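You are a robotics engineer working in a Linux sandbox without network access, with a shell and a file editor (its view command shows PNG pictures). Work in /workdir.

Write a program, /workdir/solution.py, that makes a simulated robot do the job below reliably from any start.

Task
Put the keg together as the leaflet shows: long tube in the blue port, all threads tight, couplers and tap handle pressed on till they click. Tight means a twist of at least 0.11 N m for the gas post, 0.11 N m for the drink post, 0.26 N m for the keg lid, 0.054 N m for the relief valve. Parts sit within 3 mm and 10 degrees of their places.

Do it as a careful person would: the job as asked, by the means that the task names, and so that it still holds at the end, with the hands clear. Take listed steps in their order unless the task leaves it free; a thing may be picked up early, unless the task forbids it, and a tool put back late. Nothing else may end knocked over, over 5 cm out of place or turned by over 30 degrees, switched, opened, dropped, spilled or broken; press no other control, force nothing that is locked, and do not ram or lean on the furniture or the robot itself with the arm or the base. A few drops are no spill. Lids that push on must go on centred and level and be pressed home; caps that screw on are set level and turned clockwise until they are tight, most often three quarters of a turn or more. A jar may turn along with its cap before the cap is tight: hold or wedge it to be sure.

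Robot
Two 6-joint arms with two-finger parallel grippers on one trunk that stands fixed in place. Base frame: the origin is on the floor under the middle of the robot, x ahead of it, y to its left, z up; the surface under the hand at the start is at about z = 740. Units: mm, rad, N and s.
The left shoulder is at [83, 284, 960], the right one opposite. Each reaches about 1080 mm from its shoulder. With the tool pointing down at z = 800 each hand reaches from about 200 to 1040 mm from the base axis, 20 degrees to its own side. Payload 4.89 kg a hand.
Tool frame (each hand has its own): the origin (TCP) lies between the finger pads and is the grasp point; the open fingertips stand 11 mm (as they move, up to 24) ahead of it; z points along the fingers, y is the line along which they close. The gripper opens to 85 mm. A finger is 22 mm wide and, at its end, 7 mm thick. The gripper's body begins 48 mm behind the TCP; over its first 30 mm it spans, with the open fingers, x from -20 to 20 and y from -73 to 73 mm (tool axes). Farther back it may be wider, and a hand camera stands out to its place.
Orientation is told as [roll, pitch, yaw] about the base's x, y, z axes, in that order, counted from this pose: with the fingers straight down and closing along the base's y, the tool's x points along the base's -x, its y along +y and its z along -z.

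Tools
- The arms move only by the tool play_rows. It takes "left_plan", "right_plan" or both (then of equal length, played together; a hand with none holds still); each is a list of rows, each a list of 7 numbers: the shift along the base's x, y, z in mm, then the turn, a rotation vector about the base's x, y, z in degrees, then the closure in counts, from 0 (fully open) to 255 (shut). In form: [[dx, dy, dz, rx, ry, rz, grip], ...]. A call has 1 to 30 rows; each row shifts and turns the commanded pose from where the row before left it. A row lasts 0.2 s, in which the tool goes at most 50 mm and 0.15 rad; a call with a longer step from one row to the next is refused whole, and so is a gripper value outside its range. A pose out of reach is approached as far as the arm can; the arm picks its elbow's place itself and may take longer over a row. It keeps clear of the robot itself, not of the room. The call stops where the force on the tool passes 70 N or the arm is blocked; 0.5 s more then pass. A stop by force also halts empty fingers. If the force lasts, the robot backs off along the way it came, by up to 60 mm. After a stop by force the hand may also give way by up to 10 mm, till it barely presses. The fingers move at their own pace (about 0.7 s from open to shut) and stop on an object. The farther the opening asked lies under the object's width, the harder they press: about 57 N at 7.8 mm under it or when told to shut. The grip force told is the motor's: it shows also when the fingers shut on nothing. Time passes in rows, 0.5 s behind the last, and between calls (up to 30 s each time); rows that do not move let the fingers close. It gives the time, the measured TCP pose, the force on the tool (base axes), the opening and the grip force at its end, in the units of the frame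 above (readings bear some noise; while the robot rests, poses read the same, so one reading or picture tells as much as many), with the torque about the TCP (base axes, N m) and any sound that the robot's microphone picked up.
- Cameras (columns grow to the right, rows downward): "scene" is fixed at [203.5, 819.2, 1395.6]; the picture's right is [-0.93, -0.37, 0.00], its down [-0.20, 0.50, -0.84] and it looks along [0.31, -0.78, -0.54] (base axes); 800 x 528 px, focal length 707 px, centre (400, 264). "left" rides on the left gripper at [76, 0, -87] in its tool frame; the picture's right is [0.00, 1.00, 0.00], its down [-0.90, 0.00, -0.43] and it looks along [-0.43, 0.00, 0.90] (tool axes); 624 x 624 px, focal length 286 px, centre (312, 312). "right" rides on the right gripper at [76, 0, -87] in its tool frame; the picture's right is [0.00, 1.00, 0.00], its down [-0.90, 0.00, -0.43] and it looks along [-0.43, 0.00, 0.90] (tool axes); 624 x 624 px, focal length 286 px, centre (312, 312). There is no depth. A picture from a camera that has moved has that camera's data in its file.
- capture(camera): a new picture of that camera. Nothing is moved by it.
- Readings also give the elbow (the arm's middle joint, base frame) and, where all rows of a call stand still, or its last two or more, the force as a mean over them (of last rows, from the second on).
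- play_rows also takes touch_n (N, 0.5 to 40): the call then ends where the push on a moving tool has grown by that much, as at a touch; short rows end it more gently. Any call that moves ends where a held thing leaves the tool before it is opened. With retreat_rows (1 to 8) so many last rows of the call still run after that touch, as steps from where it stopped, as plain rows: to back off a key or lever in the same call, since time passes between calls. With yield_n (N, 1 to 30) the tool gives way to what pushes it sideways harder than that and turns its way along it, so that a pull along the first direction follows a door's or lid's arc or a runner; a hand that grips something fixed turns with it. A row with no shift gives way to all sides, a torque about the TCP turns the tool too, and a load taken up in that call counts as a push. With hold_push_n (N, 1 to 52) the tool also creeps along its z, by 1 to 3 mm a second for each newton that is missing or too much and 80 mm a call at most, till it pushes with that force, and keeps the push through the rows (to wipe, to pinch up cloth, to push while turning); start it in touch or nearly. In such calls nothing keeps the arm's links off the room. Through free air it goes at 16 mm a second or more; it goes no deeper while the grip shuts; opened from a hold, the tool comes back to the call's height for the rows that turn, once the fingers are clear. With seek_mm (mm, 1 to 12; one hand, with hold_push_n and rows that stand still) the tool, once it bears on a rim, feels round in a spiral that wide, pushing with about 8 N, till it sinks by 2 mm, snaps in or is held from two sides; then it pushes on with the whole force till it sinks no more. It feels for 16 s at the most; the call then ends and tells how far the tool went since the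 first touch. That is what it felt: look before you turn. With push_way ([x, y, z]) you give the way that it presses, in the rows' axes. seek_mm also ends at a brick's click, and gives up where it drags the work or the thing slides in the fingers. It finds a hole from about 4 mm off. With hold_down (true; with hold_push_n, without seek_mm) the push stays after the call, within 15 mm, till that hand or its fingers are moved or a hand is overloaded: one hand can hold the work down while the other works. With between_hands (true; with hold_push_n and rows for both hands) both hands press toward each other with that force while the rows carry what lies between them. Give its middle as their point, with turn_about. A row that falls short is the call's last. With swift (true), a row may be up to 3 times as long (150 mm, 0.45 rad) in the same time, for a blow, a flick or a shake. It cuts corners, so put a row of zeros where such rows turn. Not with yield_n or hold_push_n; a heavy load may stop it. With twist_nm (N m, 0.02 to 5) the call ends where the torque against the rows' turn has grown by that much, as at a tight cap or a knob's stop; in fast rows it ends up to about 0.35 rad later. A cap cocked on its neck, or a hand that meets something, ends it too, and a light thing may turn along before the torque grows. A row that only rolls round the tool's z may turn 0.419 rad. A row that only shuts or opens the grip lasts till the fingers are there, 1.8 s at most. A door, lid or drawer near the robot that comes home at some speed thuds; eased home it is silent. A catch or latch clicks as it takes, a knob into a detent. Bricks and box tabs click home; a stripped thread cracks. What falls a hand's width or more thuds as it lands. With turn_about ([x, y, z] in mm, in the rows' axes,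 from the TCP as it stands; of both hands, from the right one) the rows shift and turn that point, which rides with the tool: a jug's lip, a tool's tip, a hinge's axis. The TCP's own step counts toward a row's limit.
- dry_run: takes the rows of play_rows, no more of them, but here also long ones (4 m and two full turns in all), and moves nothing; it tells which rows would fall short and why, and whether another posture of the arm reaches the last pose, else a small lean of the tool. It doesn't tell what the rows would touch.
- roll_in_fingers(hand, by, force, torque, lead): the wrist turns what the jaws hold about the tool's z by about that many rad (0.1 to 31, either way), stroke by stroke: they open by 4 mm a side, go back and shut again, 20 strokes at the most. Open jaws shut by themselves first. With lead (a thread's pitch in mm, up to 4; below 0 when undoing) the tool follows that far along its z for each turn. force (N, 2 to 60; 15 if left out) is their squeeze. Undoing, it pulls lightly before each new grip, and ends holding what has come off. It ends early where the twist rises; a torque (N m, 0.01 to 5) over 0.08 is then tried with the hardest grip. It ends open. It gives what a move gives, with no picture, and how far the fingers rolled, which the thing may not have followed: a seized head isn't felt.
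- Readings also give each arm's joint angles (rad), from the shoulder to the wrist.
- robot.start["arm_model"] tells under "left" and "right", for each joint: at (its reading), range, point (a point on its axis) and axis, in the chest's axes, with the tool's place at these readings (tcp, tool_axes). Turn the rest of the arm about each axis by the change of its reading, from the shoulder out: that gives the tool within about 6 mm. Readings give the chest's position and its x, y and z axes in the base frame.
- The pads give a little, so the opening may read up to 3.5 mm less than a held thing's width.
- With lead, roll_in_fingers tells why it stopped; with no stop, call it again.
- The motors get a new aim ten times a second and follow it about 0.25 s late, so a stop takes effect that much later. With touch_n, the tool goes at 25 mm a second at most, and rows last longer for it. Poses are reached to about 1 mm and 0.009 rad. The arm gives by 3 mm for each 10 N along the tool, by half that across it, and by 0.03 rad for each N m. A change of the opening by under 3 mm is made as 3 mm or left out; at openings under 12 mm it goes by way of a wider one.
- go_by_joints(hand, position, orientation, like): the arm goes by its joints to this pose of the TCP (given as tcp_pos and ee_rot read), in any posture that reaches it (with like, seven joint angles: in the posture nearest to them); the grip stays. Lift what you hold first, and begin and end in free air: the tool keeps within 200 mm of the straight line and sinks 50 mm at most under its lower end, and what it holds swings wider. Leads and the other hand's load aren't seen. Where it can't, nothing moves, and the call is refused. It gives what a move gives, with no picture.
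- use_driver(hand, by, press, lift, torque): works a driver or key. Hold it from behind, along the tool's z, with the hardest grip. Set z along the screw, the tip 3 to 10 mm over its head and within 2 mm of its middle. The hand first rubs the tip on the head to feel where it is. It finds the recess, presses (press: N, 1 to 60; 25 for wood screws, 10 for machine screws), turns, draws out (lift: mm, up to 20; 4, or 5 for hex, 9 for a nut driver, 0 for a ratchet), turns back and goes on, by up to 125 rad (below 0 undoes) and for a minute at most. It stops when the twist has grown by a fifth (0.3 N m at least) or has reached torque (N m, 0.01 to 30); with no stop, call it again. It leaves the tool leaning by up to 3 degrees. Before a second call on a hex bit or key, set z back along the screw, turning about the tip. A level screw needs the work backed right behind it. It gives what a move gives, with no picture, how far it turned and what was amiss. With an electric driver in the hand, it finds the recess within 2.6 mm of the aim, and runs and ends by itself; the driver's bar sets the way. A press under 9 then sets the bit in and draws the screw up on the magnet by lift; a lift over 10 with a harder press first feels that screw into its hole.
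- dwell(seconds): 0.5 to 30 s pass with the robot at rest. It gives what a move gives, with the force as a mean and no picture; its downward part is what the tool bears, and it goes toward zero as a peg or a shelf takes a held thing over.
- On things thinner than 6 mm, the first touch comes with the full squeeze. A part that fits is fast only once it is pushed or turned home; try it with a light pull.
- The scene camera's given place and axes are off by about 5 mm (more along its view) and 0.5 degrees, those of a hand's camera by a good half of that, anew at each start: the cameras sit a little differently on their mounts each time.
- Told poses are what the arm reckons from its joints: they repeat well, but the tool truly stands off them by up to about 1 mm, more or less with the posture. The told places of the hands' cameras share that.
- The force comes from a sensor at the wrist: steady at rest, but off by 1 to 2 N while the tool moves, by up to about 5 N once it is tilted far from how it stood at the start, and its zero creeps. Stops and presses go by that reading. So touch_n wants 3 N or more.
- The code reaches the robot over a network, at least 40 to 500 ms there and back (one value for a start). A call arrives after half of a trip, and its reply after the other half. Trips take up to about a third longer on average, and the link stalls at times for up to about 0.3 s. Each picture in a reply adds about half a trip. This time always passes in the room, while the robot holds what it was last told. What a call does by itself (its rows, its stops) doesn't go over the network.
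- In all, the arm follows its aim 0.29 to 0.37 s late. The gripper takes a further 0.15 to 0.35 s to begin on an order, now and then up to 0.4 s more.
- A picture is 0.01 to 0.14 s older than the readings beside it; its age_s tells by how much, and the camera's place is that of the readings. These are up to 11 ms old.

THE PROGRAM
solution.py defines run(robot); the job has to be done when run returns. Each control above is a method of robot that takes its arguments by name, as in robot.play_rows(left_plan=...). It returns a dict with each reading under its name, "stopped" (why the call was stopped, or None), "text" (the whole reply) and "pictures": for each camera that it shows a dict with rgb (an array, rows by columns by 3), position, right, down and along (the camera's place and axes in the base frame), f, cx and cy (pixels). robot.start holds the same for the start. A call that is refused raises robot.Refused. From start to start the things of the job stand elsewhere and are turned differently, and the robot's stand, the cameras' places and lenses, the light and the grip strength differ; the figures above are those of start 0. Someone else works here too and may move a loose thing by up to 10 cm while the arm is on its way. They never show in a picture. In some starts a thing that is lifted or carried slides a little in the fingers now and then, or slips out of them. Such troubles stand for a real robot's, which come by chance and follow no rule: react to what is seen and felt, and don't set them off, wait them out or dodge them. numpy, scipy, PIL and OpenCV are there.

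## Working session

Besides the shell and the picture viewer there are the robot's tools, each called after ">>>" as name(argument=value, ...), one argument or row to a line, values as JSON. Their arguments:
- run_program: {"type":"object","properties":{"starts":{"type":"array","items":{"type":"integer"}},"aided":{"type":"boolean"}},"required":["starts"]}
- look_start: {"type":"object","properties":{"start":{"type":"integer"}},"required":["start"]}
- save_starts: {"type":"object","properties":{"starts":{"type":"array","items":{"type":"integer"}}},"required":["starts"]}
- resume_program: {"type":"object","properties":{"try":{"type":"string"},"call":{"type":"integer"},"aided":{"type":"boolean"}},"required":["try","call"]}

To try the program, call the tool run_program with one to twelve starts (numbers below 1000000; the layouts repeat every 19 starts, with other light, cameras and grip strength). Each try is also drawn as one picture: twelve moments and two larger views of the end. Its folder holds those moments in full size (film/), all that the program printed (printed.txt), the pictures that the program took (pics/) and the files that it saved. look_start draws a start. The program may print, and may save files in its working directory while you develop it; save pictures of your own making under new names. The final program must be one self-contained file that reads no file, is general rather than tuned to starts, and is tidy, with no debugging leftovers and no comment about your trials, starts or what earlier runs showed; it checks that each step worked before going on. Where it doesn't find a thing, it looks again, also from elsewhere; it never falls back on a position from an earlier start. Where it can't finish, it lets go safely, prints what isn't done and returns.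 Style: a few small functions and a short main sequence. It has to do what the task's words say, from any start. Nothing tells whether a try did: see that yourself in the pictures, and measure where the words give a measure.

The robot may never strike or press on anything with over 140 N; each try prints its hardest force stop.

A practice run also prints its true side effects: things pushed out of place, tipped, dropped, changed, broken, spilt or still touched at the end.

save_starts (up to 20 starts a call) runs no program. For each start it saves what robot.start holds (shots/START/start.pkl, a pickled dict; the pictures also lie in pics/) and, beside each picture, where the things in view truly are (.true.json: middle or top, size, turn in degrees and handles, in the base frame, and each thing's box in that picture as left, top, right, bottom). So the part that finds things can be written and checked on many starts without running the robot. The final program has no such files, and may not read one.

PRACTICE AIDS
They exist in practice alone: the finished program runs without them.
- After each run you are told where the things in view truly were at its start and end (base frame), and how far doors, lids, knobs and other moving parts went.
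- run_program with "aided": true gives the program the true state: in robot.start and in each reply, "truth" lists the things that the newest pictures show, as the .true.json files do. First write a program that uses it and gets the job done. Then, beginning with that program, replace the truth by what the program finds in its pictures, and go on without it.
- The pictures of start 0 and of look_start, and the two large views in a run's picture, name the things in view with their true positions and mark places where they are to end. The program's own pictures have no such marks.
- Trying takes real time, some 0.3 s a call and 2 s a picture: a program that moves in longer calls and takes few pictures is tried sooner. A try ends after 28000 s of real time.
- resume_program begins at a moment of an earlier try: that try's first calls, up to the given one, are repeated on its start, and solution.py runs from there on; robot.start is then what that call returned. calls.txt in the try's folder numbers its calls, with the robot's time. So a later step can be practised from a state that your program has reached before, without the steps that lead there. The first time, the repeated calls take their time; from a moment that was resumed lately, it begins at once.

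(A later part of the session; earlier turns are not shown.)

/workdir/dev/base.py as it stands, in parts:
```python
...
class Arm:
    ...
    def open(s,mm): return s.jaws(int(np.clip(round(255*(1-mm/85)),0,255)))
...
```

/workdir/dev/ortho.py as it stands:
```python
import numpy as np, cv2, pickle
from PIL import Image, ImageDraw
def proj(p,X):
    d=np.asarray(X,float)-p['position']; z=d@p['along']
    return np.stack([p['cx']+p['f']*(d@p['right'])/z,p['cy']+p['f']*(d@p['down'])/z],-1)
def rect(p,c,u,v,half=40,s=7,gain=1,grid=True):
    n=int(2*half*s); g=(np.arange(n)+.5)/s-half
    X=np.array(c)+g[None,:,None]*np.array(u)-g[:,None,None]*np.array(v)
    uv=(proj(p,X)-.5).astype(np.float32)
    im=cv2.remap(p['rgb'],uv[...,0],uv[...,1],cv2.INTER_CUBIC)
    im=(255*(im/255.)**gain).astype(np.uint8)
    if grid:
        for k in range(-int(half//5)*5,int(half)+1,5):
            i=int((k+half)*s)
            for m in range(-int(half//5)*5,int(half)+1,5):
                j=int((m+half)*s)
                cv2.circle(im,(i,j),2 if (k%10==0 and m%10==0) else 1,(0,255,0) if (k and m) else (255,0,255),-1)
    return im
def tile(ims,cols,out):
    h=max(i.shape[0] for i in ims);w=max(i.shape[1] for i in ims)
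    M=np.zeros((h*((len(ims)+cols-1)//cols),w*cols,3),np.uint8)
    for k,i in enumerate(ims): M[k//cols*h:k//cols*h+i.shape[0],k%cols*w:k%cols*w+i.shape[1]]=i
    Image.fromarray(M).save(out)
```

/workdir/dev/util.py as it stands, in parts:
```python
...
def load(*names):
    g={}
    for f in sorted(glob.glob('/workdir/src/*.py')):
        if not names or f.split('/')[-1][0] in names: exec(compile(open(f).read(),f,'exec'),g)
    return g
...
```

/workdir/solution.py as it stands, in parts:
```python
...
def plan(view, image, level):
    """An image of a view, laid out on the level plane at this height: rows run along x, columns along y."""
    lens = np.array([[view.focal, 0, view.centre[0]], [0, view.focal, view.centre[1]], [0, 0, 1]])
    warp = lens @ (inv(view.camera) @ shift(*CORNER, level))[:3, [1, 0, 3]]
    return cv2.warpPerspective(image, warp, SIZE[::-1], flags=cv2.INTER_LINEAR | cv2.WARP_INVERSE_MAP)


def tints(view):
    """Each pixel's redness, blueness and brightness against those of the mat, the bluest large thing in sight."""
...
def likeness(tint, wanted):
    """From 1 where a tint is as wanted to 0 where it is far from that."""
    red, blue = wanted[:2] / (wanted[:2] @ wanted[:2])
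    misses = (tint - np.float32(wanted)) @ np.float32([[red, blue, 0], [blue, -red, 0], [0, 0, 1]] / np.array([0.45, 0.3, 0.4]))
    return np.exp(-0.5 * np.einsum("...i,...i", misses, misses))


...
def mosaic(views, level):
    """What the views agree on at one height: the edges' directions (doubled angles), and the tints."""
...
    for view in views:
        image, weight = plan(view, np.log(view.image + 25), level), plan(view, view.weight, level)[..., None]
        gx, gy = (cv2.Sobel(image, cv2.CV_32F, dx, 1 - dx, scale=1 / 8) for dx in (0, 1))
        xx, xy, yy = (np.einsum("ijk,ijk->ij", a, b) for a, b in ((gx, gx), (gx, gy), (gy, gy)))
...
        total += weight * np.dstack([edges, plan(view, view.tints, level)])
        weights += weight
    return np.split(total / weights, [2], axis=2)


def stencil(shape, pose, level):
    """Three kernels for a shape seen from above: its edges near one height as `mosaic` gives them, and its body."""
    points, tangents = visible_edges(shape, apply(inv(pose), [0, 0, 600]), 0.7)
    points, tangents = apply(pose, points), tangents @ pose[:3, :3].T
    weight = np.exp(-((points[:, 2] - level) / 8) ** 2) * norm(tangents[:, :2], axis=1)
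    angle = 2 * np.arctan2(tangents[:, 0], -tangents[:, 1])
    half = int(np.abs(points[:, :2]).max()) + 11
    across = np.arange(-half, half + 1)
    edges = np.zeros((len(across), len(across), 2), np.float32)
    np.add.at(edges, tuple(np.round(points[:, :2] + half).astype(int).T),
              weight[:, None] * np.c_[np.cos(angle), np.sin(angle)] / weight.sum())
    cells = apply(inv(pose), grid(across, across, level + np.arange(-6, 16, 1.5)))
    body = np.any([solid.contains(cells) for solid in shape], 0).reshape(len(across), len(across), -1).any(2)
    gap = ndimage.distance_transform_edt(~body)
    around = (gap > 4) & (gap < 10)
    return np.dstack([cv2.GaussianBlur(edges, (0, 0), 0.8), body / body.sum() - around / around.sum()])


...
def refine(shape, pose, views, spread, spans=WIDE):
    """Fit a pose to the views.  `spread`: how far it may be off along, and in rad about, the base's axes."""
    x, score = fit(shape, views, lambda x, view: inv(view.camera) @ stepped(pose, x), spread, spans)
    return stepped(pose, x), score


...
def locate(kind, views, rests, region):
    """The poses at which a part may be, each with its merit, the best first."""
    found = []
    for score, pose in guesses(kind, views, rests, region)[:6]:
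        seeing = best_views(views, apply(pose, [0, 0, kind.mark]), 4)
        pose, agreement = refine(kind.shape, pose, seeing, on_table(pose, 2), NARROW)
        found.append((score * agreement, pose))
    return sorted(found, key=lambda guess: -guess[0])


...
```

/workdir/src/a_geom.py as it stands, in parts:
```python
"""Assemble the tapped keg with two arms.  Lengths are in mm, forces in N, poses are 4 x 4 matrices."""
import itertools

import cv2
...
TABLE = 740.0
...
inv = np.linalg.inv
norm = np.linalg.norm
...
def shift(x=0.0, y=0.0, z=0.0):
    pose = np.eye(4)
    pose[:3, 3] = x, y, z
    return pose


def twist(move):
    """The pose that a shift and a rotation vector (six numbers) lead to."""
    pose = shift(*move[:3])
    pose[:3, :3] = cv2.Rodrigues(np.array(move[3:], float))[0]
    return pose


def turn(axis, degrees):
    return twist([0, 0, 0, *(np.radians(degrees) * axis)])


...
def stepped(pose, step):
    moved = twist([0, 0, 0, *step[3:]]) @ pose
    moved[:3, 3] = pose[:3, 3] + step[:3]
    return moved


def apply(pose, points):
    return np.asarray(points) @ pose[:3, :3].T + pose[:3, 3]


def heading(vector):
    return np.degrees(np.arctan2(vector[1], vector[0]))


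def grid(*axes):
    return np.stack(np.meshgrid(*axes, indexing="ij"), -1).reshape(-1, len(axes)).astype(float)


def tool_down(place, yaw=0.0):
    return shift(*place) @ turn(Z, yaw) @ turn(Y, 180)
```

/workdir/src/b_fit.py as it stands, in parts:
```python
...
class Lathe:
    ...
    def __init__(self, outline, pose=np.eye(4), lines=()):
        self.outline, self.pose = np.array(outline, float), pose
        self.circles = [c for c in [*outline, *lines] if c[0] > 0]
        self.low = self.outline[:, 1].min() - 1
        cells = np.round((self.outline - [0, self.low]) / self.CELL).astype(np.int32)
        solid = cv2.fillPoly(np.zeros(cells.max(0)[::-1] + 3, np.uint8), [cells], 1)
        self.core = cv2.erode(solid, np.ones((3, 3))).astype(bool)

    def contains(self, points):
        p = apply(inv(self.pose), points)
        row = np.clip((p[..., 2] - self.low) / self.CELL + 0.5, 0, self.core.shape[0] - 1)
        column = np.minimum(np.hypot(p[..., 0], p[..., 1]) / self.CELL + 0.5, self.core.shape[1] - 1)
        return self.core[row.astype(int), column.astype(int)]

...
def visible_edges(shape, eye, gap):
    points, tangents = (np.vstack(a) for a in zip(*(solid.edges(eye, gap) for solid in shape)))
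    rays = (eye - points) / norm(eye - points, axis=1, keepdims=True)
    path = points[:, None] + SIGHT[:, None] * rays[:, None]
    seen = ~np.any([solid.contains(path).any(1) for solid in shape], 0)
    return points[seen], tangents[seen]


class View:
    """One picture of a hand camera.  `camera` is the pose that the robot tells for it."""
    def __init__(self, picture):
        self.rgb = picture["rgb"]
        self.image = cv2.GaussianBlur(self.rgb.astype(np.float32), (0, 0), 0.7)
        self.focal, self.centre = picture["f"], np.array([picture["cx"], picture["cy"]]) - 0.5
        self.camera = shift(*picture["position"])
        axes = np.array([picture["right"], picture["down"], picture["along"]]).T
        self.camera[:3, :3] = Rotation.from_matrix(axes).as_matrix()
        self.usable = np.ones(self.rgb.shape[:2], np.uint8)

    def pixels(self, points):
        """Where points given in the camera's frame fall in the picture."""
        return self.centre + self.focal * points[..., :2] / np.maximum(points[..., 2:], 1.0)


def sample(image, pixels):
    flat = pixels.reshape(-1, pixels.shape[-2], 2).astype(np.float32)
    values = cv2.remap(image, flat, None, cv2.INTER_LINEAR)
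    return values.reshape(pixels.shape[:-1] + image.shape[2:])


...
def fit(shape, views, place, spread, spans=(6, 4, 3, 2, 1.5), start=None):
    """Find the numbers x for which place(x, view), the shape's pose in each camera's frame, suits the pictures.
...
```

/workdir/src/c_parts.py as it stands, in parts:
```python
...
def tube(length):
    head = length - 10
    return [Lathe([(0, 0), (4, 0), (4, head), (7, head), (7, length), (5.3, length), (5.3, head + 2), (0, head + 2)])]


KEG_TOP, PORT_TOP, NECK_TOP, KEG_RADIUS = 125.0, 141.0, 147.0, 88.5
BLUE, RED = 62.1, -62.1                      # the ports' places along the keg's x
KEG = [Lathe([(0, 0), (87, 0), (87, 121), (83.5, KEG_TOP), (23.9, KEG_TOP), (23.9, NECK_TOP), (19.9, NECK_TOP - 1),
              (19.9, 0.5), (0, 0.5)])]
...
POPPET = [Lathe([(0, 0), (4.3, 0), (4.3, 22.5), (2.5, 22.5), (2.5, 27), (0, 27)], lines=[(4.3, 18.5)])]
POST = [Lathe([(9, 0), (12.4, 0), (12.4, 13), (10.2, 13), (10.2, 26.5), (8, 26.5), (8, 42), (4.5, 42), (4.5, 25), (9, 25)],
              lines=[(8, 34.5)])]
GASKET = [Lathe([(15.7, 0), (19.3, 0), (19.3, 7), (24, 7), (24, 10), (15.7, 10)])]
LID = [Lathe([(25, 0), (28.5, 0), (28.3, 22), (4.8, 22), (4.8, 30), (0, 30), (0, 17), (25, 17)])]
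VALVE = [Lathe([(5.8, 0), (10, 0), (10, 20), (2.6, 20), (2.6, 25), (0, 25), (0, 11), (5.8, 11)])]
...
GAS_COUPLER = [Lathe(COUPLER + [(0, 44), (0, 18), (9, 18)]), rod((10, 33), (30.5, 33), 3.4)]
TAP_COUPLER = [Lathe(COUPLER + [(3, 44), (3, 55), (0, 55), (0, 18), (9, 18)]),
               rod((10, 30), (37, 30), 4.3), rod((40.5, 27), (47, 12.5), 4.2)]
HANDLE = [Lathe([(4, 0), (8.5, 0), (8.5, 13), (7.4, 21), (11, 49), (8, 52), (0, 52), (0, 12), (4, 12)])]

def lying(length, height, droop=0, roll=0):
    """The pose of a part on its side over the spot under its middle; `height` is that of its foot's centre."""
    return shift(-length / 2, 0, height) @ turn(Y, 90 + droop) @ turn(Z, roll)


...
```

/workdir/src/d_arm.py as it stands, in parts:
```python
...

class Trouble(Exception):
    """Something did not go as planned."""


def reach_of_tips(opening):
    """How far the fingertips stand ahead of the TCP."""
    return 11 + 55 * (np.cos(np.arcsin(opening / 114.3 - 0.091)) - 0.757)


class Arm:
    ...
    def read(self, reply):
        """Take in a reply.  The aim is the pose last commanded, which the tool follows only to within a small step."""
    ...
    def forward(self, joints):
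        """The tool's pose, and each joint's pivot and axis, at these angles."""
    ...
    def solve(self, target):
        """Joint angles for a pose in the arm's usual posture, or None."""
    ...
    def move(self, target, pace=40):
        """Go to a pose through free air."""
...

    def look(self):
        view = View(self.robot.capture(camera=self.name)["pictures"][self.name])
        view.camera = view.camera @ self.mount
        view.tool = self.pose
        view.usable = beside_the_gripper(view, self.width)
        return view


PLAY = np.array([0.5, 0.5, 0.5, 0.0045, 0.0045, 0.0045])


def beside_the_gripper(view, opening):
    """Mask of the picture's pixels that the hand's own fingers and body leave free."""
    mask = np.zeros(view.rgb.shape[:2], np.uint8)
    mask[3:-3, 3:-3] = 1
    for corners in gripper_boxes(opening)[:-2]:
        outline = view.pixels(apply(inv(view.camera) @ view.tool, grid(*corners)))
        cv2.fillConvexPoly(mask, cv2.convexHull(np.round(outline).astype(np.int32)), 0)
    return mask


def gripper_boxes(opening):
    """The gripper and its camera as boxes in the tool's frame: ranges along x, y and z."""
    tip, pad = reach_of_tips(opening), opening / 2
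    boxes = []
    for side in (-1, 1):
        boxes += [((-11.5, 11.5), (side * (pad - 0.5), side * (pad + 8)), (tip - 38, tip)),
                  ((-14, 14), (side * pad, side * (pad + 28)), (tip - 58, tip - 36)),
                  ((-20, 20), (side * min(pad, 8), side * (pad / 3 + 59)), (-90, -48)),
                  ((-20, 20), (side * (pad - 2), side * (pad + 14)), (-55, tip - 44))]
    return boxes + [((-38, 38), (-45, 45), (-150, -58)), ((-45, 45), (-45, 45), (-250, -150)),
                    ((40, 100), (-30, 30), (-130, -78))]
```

```bash
cd /workdir && python3 - <<'EOF'
s=open('src/a_geom.py').read()
s=s.replace("import itertools\n","import copy\nimport itertools\n")
s=s.replace('''def heading(''','''def about(point, rotation):
    return shift(*point) @ rotation @ shift(*-np.asarray(point))


def raised(pose, height):
    return shift(z=height) @ pose


def heading(''')
open('src/a_geom.py','w').write(s)

s=open('src/b_fit.py').read()
s=s.replace("self.outline, self.pose = np.array(outline, float), pose","self.outline, self.pose, self.drawn = np.array(outline, float), pose, True")
s=s.replace('''SIGHT =''','''def placed(shape, pose, drawn=True):
    """A shape (a list of solids) moved to a pose.  One that is not drawn has no edges and only hides others."""
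    solids = [copy.copy(solid) for solid in shape]
    for solid in solids:
        solid.pose, solid.drawn = pose @ solid.pose, drawn
    return solids


def skin(shape, pose):
    """Points all over a shape's outside."""
    eyes = apply(inv(pose), [500 * X, 500 * Y, 500 * Z + 1])
    return apply(pose, np.vstack([solid.edges(eye, 2)[0] for solid in shape for eye in eyes]))


SIGHT =''')
s=s.replace("(solid.edges(eye, gap) for solid in shape)))","(solid.edges(eye, gap) for solid in shape if solid.drawn)))")
s=s.replace('''

def sample(''','''
    def ignore(self, points):
        """Leave out the pixels that a body with these corners (in the base frame) covers."""
        outline = cv2.convexHull(np.int32(np.round(self.pixels(apply(inv(self.camera), points)))))
        cv2.fillConvexPoly(self.usable, outline, 0)


def sample(''')
s=s.replace("self.usable = np.ones(self.rgb.shape[:2], np.uint8)","self.usable = np.pad(np.ones(np.subtract(self.rgb.shape[:2], 6), np.uint8), 3)")
open('src/b_fit.py','w').write(s)

s=open('src/c_parts.py').read()
s=s.replace("KEG_TOP, PORT_TOP, NECK_TOP, KEG_RADIUS = 125.0, 141.0, 147.0, 88.5","KEG_TOP, PORT_TOP, NECK_TOP, KEG_RADIUS = 125.0, 141.5, 147.0, 88.5")
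a=s.index('def lying')
s=s[:a]+'''

def lying(height, droop=0, roll=0):
    """The pose of a part on its side; `height` is that of the middle of its foot."""
    return shift(z=height) @ turn(Y, 90 + droop) @ turn(Z, roll)


class Kind:
    """What is known about a part beforehand.

    tint: its redness, blueness and brightness against the mat.  mark: the place on its axis whose level shows it best.
    rests: how it stands or lies.  top: where the fingertips reach when it is held from above, and its width there.
    foot: how far up the fingers reach when it is held from the side, and its width there.  wall: for a ring, the
    radius at which it is pinched.
    """

    def __init__(self, name, shape, tint, mark, rests, top, foot, wall=0):
        self.name, self.shape, self.tint, self.mark, self.rests = name, shape, np.array(tint), mark, rests
        self.top, self.foot, self.wall = top, foot, wall
        self.length = shape[0].outline[:, 1].max()
        self.round = len(shape) == 1


STEEL, UPRIGHT = (0.12, -0.12, 0.1), np.eye(4)
LONG_TUBE = Kind("long tube", tube(139), STEEL, 139, [shift(z=4)], (131, 14), (85, 8))
SHORT_TUBE = Kind("short tube", tube(57), STEEL, 57, [UPRIGHT], (49, 14), (38, 8))
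SPRUNG_POPPET = Kind("poppet", POPPET, (0.16, -0.24, 0.2), 22.5, [UPRIGHT], (13, 8.6), (10.5, 8.6))
DRINK_POST = Kind("drink post", POST, (-0.2, 0.22, -0.1), 13, [lying(11.5, 3)], (15, 21), (12, 27))
GAS_POST = Kind("gas post", POST, (0.76, -0.21, -0.2), 13, [lying(11.5, 3)], (15, 21), (12, 27))
NECK_GASKET = Kind("gasket", GASKET, (0.52, -0.63, 0.05), 10, [UPRIGHT], (5.5, 12), (0, 0), wall=17.6)
KEG_LID = Kind("lid", LID, (0.12, -0.11, 0.45), 22, [UPRIGHT], (10, 57), (9, 57))
RELIEF_VALVE = Kind("relief valve", VALVE, (0.27, -0.87, 0), 10, [lying(10)], (10.5, 20), (8, 20))
GREY_COUPLER = Kind("gas coupler", GAS_COUPLER, (0.14, -0.14, 0.05), 22,
                    [lying(16.4, 4, -68), lying(16.4, 4, 68)], (20, 26), (15, 30))
BLACK_COUPLER = Kind("tap coupler", TAP_COUPLER, (0.14, -0.14, -0.6), 22,
                     [lying(16.4, 4, -72), lying(16.4, 4, 72)], (20, 26), (15, 30))
TAP_HANDLE = Kind("tap handle", HANDLE, (0.37, -0.35, -0.3), 26, [lying(8.6, -3)], (30, 22), (16, 17.5))


class Step:
    """A part's place on the keg.  The heights are those of its foot: on meeting the keg, at rest on it, and home."""

    def __init__(self, kind, x, meets, rests, home=None, thread=None, spin=0):
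        self.kind, self.x, self.meets, self.rests, self.home = kind, x, meets, rests, home or rests
        self.thread, self.spin = thread, spin                # a thread's pitch, and the twist (N m) that is tight

    def pose(self, height):
        return shift(self.x, 0, height) @ turn(Z, self.spin)


STEPS = [Step(LONG_TUBE, BLUE, 142, 12.8), Step(SHORT_TUBE, RED, 142, 94.8),
         Step(SPRUNG_POPPET, BLUE, 152, 143), Step(SPRUNG_POPPET, RED, 152, 143),
         Step(DRINK_POST, BLUE, 170, 133, 129, thread=(1.5, 0.11)), Step(GAS_POST, RED, 170, 133, 129, thread=(1.5, 0.11)),
         Step(NECK_GASKET, 0, 147, 140), Step(KEG_LID, 0, 150, 143, 134, thread=(3, 0.26)),
         Step(RELIEF_VALVE, 0, 164, 160, 155.5, thread=(1.5, 0.054)),
         Step(GREY_COUPLER, RED, 171, 157.7, 155.7, spin=90), Step(BLACK_COUPLER, BLUE, 171, 157.7, 155.7, spin=-90),
         Step(TAP_HANDLE, BLUE, 211, 201.7, 200)]
'''
open('src/c_parts.py','w').write(s)

s=open('src/d_arm.py').read()
s=s.replace("return 11 + 55 *","return 10.6 + 55 *")
a=s.index('    def look(self)'); b=s.index('def gripper_boxes')
s=s[:a]+'''    def look(self):
        view = View(self.robot.capture(camera=self.name)["pictures"][self.name])
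        view.camera = view.camera @ self.mount
        for box in gripper_boxes(self.width)[:-2]:
            view.ignore(apply(self.pose, grid(*box)))
        return view

    def travel(self, target, height=CRUISE):
        """Go up, across and down to a pose."""
        height = max(height, target[2, 3])
        if self.pose[2, 3] < height - 5:
            self.move(raised(self.pose, height - self.pose[2, 3]))
        self.move(raised(target, height - target[2, 3]))
        self.move(target)

    def park(self):
        self.travel(tool_down([420, 560 * self.side, CRUISE]))


'''+s[b:]
s=s.replace('''class Trouble(''','''CRUISE = 1055.0                                              # the hands cross the table at this height
PLAY = np.array([0.5, 0.5, 0.5, 0.0045, 0.0045, 0.0045])     # how closely they follow their aim


class Trouble(''')
open('src/d_arm.py','w').write(s)
EOF
cat > src/e_find.py <<'EOF'
# ---------------------------------------------------------------- finding things in the pictures

CORNER, SIZE = np.array([140.0, -620.0]), (760, 1060)     # the plan of the table, one pixel to the millimetre
WIDE, NARROW = (10, 8, 6, 4, 3, 2, 1.5, 1.5), (4, 3, 2, 1.5, 1.5)


def plan(view, image, level):
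    """An image of a view, laid out on the level plane at this height: rows run along x, columns along y."""
    lens = np.array([[view.focal, 0, view.centre[0]], [0, view.focal, view.centre[1]], [0, 0, 1]])
    warp = lens @ (inv(view.camera) @ shift(*CORNER, level))[:3, [1, 0, 3]]
    return cv2.warpPerspective(image, warp, SIZE[::-1], flags=cv2.INTER_LINEAR | cv2.WARP_INVERSE_MAP)


def cells(points):
    """The rows and columns of the plan that lie under points."""
    return tuple(np.clip(np.round(np.asarray(points)[..., :2] - CORNER).astype(int), 0, np.subtract(SIZE, 1)).T)


def near(points, distance):
    """The part of the plan within a distance of some points."""
    free = np.ones(SIZE, np.uint8)
    free[cells(points)] = 0
    return cv2.distanceTransform(free, cv2.DIST_L2, 5) <= distance


def study(view):
    """Give a view its tints (redness, blueness and brightness against the mat, which is the bluest large thing in
    sight) and a weight for each pixel that favours the ones which look straight down."""
    colour = np.log(view.image + 8) @ np.float32([[1, 0, 1 / 3], [-1, -1, 1 / 3], [0, 1, 1 / 3]])
    spots = view.pixels(apply(inv(view.camera), grid(np.arange(220, 800, 8), np.arange(-500, 300, 8), [TABLE])))[None]
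    seen = sample(colour, spots)[sample(view.usable, spots) > 0]
    blue = seen @ [-1, 1, 0]
    view.tints = colour - np.median(seen[blue >= np.percentile(blue, 70)], 0)
    rows, columns = np.indices(view.usable.shape)
    rays = np.dstack([columns - view.centre[0], rows - view.centre[1], 0 * rows + view.focal]) @ view.camera[:3, :3].T
    view.steep = np.float32(np.exp(-5 * (rays[..., 0] ** 2 + rays[..., 1] ** 2) / np.minimum(rays[..., 2], -1) ** 2))
    return view


def likeness(tint, wanted):
    """From 1 where a tint is as wanted to 0 where it is far from that."""
    red, blue = wanted[:2] / (wanted[:2] @ wanted[:2])
    scales = np.array([[red, blue, 0], [blue, -red, 0], [0, 0, 1]]) / [0.45, 0.3, 0.4]
    misses = (tint - np.float32(wanted)) @ np.float32(scales)
    return np.exp(-0.5 * np.einsum("...i,...i", misses, misses))


def mosaic(views, level):
    """What the views agree on at one height: the edges' directions (as doubled angles), and the tints."""
    total, weights = np.zeros(SIZE + (5,), np.float32), np.full(SIZE + (1,), 0.02, np.float32)
    for view in views:
        image, weight = plan(view, np.log(view.image + 25), level), plan(view, view.steep * view.usable, level)[..., None]
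        gx, gy = (cv2.Sobel(image, cv2.CV_32F, dx, 1 - dx, scale=1 / 8) for dx in (0, 1))
        xx, xy, yy = (np.einsum("ijk,ijk->ij", a, b) for a, b in ((gx, gx), (gx, gy), (gy, gy)))
        edges = np.dstack([xx - yy, 2 * xy]) / (xx + yy + 0.03 ** 2)[..., None]
        total += weight * np.dstack([edges, plan(view, view.tints, level)])
        weights += weight
    return np.split(total / weights, [2], axis=2)


def stencil(shape, pose, level):
    """Three kernels for a shape seen from above: its edges near one height as `mosaic` gives them, and its body."""
    points, tangents = visible_edges(shape, apply(inv(pose), [0, 0, 600]), 0.7)
    points, tangents = apply(pose, points), tangents @ pose[:3, :3].T
    weight = np.exp(-((points[:, 2] - level) / 8) ** 2) * norm(tangents[:, :2], axis=1)
    angle = 2 * np.arctan2(tangents[:, 0], -tangents[:, 1])
    half = int(np.abs(points[:, :2]).max()) + 11
    across = np.arange(-half, half + 1)
    edges = np.zeros((len(across), len(across), 2), np.float32)
    np.add.at(edges, tuple(np.round(points[:, :2] + half).astype(int).T),
              weight[:, None] * np.c_[np.cos(angle), np.sin(angle)] / weight.sum())
    room = apply(inv(pose), grid(across, across, level + np.arange(-6, 16, 1.5)))
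    body = np.any([solid.contains(room) for solid in shape], 0).reshape(len(across), len(across), -1).any(2)
    gap = ndimage.distance_transform_edt(~body)
    around = (gap > 4) & (gap < 10)
    return cv2.split(np.dstack([cv2.GaussianBlur(edges, (0, 0), 0.8), body / body.sum() - around / around.sum()]))


def guesses(kind, views, rests, region):
    """The poses in a region of the plan that suit a part's outline and tint, the likeliest first."""
    window = ndimage.find_objects(np.uint8(ndimage.maximum_filter(region, 161)))[0]
    corner, found = CORNER + [side.start for side in window], []
    for rest in rests:
        mark = apply(rest, [0, 0, kind.mark])
        rest = shift(*-mark[:2]) @ rest
        edges, tint = (layer[window] for layer in mosaic(views, TABLE + mark[2]))
        layers = [*cv2.split(edges), likeness(tint, kind.tint)]
        best = best_yaw = np.zeros(edges.shape[:2])
        for yaw in [0] if kind.round and abs(rest[2, 2]) > 0.99 else range(0, 360, 12):
            cosine, sine, contrast = (cv2.filter2D(layer, -1, kernel) for layer, kernel
                                      in zip(layers, stencil(kind.shape, turn(Z, yaw) @ rest, mark[2])))
            score = (cosine + sine) * np.sqrt(np.maximum(contrast, 0) + 0.04)
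            best, best_yaw = np.maximum(best, score), np.where(score > best, yaw, best_yaw)
        for at in map(tuple, np.argwhere((best == ndimage.maximum_filter(best, 25)) & (best > 0.02) & region[window])):
            found.append((best[at], shift(*corner + at, TABLE) @ turn(Z, best_yaw[at]) @ rest))
    return sorted(found, key=lambda guess: -guess[0])


def refine(shape, pose, views, spread, spans=NARROW):
    """Fit a pose to the views.  `spread`: how far it may be off along, and in rad about, the base's axes."""
    x, agreement = fit(shape, views, lambda x, view: inv(view.camera) @ stepped(pose, x), spread, spans)
    return stepped(pose, x), agreement


def refine_on_table(kind, pose, views):
    spin = 0.003 if kind.round and abs(pose[2, 2]) > 0.99 else 0.15
    return refine(kind.shape, pose, views, [2, 2, 0.3, 0.003, 0.003, spin])


def locate(kind, views, rests, region):
    """The poses at which a part may be, each with its merit, the best first."""
    found = []
    for score, pose in guesses(kind, views, rests, region)[:6]:
        mark = apply(pose, [[[0, 0, kind.mark]]])
        seeing = sorted(views, key=lambda view: -sample(view.steep * view.usable, view.pixels(apply(inv(view.camera), mark))).sum())
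        pose, agreement = refine_on_table(kind, pose, seeing[:4])
        found.append((score * agreement, pose))
    return sorted(found, key=lambda guess: -guess[0])


def find_keg(views):
    """The keg's rough pose: its place from the rims on its top, its turn from the blue and the red disc."""
    edges, tint = mosaic(views, TABLE + KEG_TOP)
    x, y = np.indices((181, 181)) - 90
    angle, radius = np.arctan2(y, x), np.hypot(x, y)
    rims = np.exp(-((radius - 85) / 3) ** 2) + np.exp(-((radius - 22) / 3) ** 2)
    score = sum(cv2.filter2D(edges[..., i], -1, rims * wave(2 * angle)) for i, wave in enumerate((np.cos, np.sin)))
    centre = CORNER + np.unravel_index(np.argmax(score), SIZE)
    blue, spots = tint @ [-1, 1, 0], grid(*[range(-28, 29)] * 2, [0])
    disc, around = norm(spots, axis=1) < 18, norm(spots, axis=1) > 20

    def suits(pose):
        ports = [blue[cells(apply(pose, spots + [x, 0, 0]))] for x in (BLUE, RED)]
        return np.diff([port[around].mean() - port[disc].mean() for port in ports])[0]

    return max((shift(*centre, TABLE) @ turn(Z, yaw) for yaw in range(0, 360, 2)), key=suits)


def bare_mat(view):
    red, blue, bright = cv2.split(cv2.blur(view.tints, (3, 3)))
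    mask = (abs(red - blue) < 0.15) & (abs(red + blue) < 0.09) & (bright > -1.3) & (view.image.max(2) < 240)
    labels, _ = ndimage.label(ndimage.binary_opening(mask & (view.usable > 0), iterations=2))
    return np.uint8((labels > 0) & (np.bincount(labels.ravel())[labels] > 1500))


def carve(views):
    """The mat's extent on the plan, and how high things may stand on each spot.

    Wherever a view shows bare mat, the air on the way to it is free.  Near and to the left of the mat all is low.
    """
    mats = [bare_mat(view) for view in views]
    heights = np.full(SIZE, 280, np.float32)
    for level in [*range(272, 60, -8), *range(60, -1, -4)]:
        heights[np.any([plan(view, mat, TABLE + level) for view, mat in zip(views, mats)], 0)] = level
    labels, _ = ndimage.label(ndimage.binary_opening(heights == 0, iterations=4))
    largest = np.uint8(labels == np.argmax(np.bincount(labels.ravel())[1:]) + 1)
    mat = cv2.fillConvexPoly(np.zeros(SIZE, np.uint8), cv2.convexHull(cv2.findNonZero(largest)), 1)
    inside = np.maximum.accumulate(np.maximum.accumulate(cv2.erode(mat, np.ones((9, 9))))[:, ::-1], axis=1)[:, ::-1]
    beyond = np.clip(2 * ndimage.distance_transform_edt(inside == 0) - 50, 0, 60)
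    return mat > 0, TABLE + np.where(inside, heights, beyond)
EOF
cat > src/f_bench.py <<'EOF'
# ---------------------------------------------------------------- the table, and where the hands have room

class Bench:
    """The two arms and what is known about the table."""

    def __init__(self, robot):
        self.arms = [Arm(robot, "left"), Arm(robot, "right")]
        self.built = list(KEG)           # the solids of the keg as far as it is put together
        self.loose = []                  # (kind, pose) of the parts on the table
        self.mat = self.ground = None

    def other(self, arm):
        return self.arms[arm is self.arms[0]]

    def survey(self, steps):
        """Look the whole table over: the keg, the parts for these steps, and all that is in the way."""
        views = {arm: sweep(arm) for arm in self.arms}
        keg = find_keg(sum(views.values(), []))
        for arm in self.arms:
            self.calibrate(arm, keg, views[arm])
        views = sum(views.values(), [])
        for view in views:
            view.ignore(skin(KEG[:1], self.arms[0].keg))
        self.mat, self.ground = carve(views)
        self.ground[near(self.arms[0].keg[:3, 3], KEG_RADIUS + 8)] = TABLE
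        self.loose = []
        kinds = [step.kind for step in steps]
        for kind in dict.fromkeys(kinds):
            for merit, pose in locate(kind, views, kind.rests, self.mat)[:kinds.count(kind)]:
                self.loose.append((kind, pose))
                if kind is not LONG_TUBE:
                    self.ground[near(skin(kind.shape, pose), 14)] = TABLE

    def calibrate(self, arm, keg, far_views):
        """Find the keg and the camera's true seat on the gripper together, from views all round the keg."""
        top, views = skin(self.built, keg)[:, 2].max(), []
        for yaw, height in ((0, 115), (0, 50), (90, 50), (-90, 50), (-165, 50)):
            arm.travel(tool_down([*keg[:2, 3], top + height], arm.side * yaw), 0 if views else CRUISE)
            views.append(arm.look())
        arm.park()

        def place(x, view):
            return inv(view.camera @ twist(x[:6])) @ keg @ twist([x[6], x[7], 0, 0, 0, x[8]])

        spread = [3, 3, 3, 0.006, 0.006, 0.006, 5, 5, 0.05]
        x, agreement = fit(self.built, views, place, spread, WIDE)
        if agreement < 0.25:
            raise Trouble("the keg is not where it was seen")
        arm.mount, arm.keg = arm.mount @ twist(x[:6]), keg @ twist([x[6], x[7], 0, 0, 0, x[8]])
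        for view in far_views:
            view.camera = view.camera @ twist(x[:6])

    def heights(self, but=None):
        """How high things stand on the plan, leaving out the loose part at one pose."""
        heights = self.ground.copy()
        heights[near(self.arms[0].keg[:3, 3], KEG_RADIUS)] = TABLE + KEG_TOP
        things = [(kind.shape, pose) for kind, pose in self.loose if pose is not but]
        for shape, pose in things + [(self.built, self.arms[0].keg)]:
            points = skin(shape, pose)
            np.maximum.at(heights, cells(points), points[:, 2])
        return heights


def sweep(arm):
    """Views of the arm's side of the table from above; the farthest look back from over the leaflets."""
    views = []
    for y, xs in zip((90, 280) if arm.side > 0 else (-100, -290, -480), itertools.cycle((1, -1))):
        for x in (300, 460, 620, 790)[::xs]:
            arm.travel(tool_down([x, y, CRUISE], -150 * arm.side * (x > 700)))
            views.append(study(arm.look()))
    arm.park()
    return views


def spread_out(heights, margin):
    return cv2.dilate(np.float32(heights), cv2.getStructuringElement(cv2.MORPH_ELLIPSE, (2 * margin + 1,) * 2))


def gripper_points(opening):
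    return np.vstack([grid(*(np.linspace(*ends, int(abs(ends[1] - ends[0]) / 7) + 2) for ends in box))
                      for box in gripper_boxes(opening)])


def is_clear(points, heights, gap=0.0):
    return np.all(points[:, 2] - heights[cells(points)] > gap)


def arm_is_clear(arm, pose, heights):
    """Whether the arm reaches a pose with its forearm and wrist clear of all that stands on the table."""
    joints = arm.solve(pose)
    if joints is None:
        return False
    _, (_, _, elbow, forearm, wrist, _), axes = arm.forward(joints)
    ball = grid(*[np.linspace(-1, 1, 15)] * 2, [-0.2])
    ball = ball[norm(ball, axis=1) < 1]
    ball[:, 2] = -np.sqrt(1 - ball[:, 0] ** 2 - ball[:, 1] ** 2)
    links = [(elbow, forearm + 0.1 * (forearm - elbow)), (forearm, wrist + 20 * axes[3] * np.sign(axes[3] @ (wrist - forearm))),
             (wrist, apply(pose, [0, 0, -243]))]
    middles = np.vstack([np.linspace(*link, 12) for link in links])
    return is_clear((middles[:, None] + 52 * ball).reshape(-1, 3), heights)


def from_above(kind, yaw=0, lean=0):
    """The tool's pose, in the part's frame, that holds it by its top."""
    tips, width = kind.top
    return turn(Z, yaw) @ about([0, 0, tips + 3], turn(Y, lean)) @ tool_down([0, kind.wall, tips + reach_of_tips(width)])


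def from_the_side(kind, pose, flip, lean, roll):
    """The tool's pose that holds a lying part by its foot, with the fingertips just above the table."""
    edge, width = kind.foot
    middle, tip = apply(pose, [0, 0, edge - 11]), reach_of_tips(width)
    tool = tool_down(middle, heading(pose[:3, 2]) + flip) @ turn(X, roll) @ turn(Y, lean)
    corners = apply(tool, grid((-11.5, 11.5), (-width / 2 - 15, width / 2 + 15), [tip]))
    return tool @ shift(z=(TABLE + 1.5 - corners[:, 2].min()) / tool[2, 2])


def grasps(kind, pose):
    """The ways to take a part, each with its cost."""
    if pose[2, 2] > 0.9:
        for yaw, lean in itertools.product(range(-180, 180, 15), (0, -8, 8, -16, 16, -24, 24)):
            yield abs(yaw) / 30 + abs(lean), pose @ from_above(kind, yaw - heading(pose[:3, 0]), lean), kind.top[1]
    else:
        for flip, lean, roll in itertools.product((0, 180), (0, -7, 7, -14, 14, -22, 22), (0, -5, 5, -10, 10, -15, 15)):
            yield 3 * (flip > 0) + abs(lean) + 1.5 * abs(roll), from_the_side(kind, pose, flip, lean, roll), kind.foot[1]


def choose_grasp(bench, kind, pose, but, arms):
    """The arm and tool pose that take a part most simply with room to spare, and the part's width there."""
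    heights = bench.heights(but)
    rooms = {margin: spread_out(heights, margin) for margin in (12, 7, 3)}
    options = [(cost + 2 * (12 - margin) + 6 * (arm.side * (pose[1, 3] - arm.keg[1, 3]) < 0), arm, margin, tool, width)
               for cost, tool, width in grasps(kind, pose) for arm in arms for margin in rooms]
    body = gripper_points(options[0][4] + GAPE)
    for cost, arm, margin, tool, width in sorted(options, key=lambda option: option[0]):
        if (all(is_clear(apply(tool @ shift(z=-back), body), rooms[margin]) for back in (0, 30, 60))
                and arm_is_clear(arm, tool, rooms[3])):
            return arm, tool, width
    raise Trouble(f"there is no room for a hand at the {kind.name}")


GAPE = 12.0          # how much wider than a part the fingers open
EOF
cat > dev/t12.py <<'EOF'
from util import *
g=load('a','b','c','d','e','f'); globals().update(g)
class Rb: start=pickle.load(open('shots/0/start.pkl','rb'))
b=Bench(Rb)
for a in b.arms:
    for y in ((90, 280) if a.side > 0 else (-100, -290, -480)):
        print([None if (q:=a.solve(tool_down([x,y,CRUISE],-150*a.side*(x>700)))) is None else int(np.degrees(q[5])) for x in (300,460,620,790)])
    print(a.solve(tool_down([420,560*a.side,CRUISE])))
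    for k in ((364,-117),(364,78),(568,-117),(568,78)): print([None if (q:=a.solve(tool_down([*k,937],a.side*yaw))) is None else int(np.degrees(q[5])) for yaw in (0,90,-90,-165,165)])
EOF
python3 dev/t12.py
```

```text
[34, 24, 18, -135]
[1, 0, 0, -149]
[-0.73 -0.29  2.04  1.75  1.57 -0.72]
[47, 137, -42, -117, -147]
[31, 121, -58, -133, -163]
[36, 126, -53, -128, -158]
[21, 111, -68, -143, None]
[33, 23, 17, -136]
[0, 0, 0, -150]
[-46, -27, -19, -165]
[-0.72 -0.29  2.04  1.75  1.57 -0.72]
[26, 116, -63, -138, -168]
[45, 135, -44, -119, -149]
[17, 107, -72, -147, None]
[33, 123, -56, -131, -161]
```

```bash
cd /workdir; ls; ls src dev runs | head -100; wc -l src/*.py; cat dev/build.sh
```

```text
__pycache__
dev
pics
runs
shots
solution.py
src
start0
view
dev:
base.py
base0.py
build.sh
lay.py
mont.py
ortho.py
t1.py
t10.py
t11.py
t12.py
t2.py
t3.py
t4.py
t5.py
t6.py
t7.py
t8.py
t9.py
util.py
x1.py
x2.py
x3.py
x4.py
x5.py
x6.py
x_common.py

runs:
002_start4
003_start9
004_start9
005_start9
006_start0
007_start13
008_start0
008_start1
008_start2
008_start3
008_start4
008_start5
009_start26
009_start27
009_start28
009_start31
009_start33
009_start34
009_start35
009_start36
010_start0
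011_start0
012_start0
013_start0
014_start0
015_start0

src:
a_geom.py
b_fit.py
c_parts.py
d_arm.py
e_find.py
f_bench.py
   72 src/a_geom.py
  142 src/b_fit.py
   89 src/c_parts.py
  143 src/d_arm.py
  160 src/e_find.py
  142 src/f_bench.py
  748 total
#!/bin/bash
# usage: build.sh letters [tail files...]
cd /workdir; L=$1; shift
cat $(ls src/[$L]_*.py) "$@" > solution.py; python3 -m py_compile solution.py && wc -l solution.py
```

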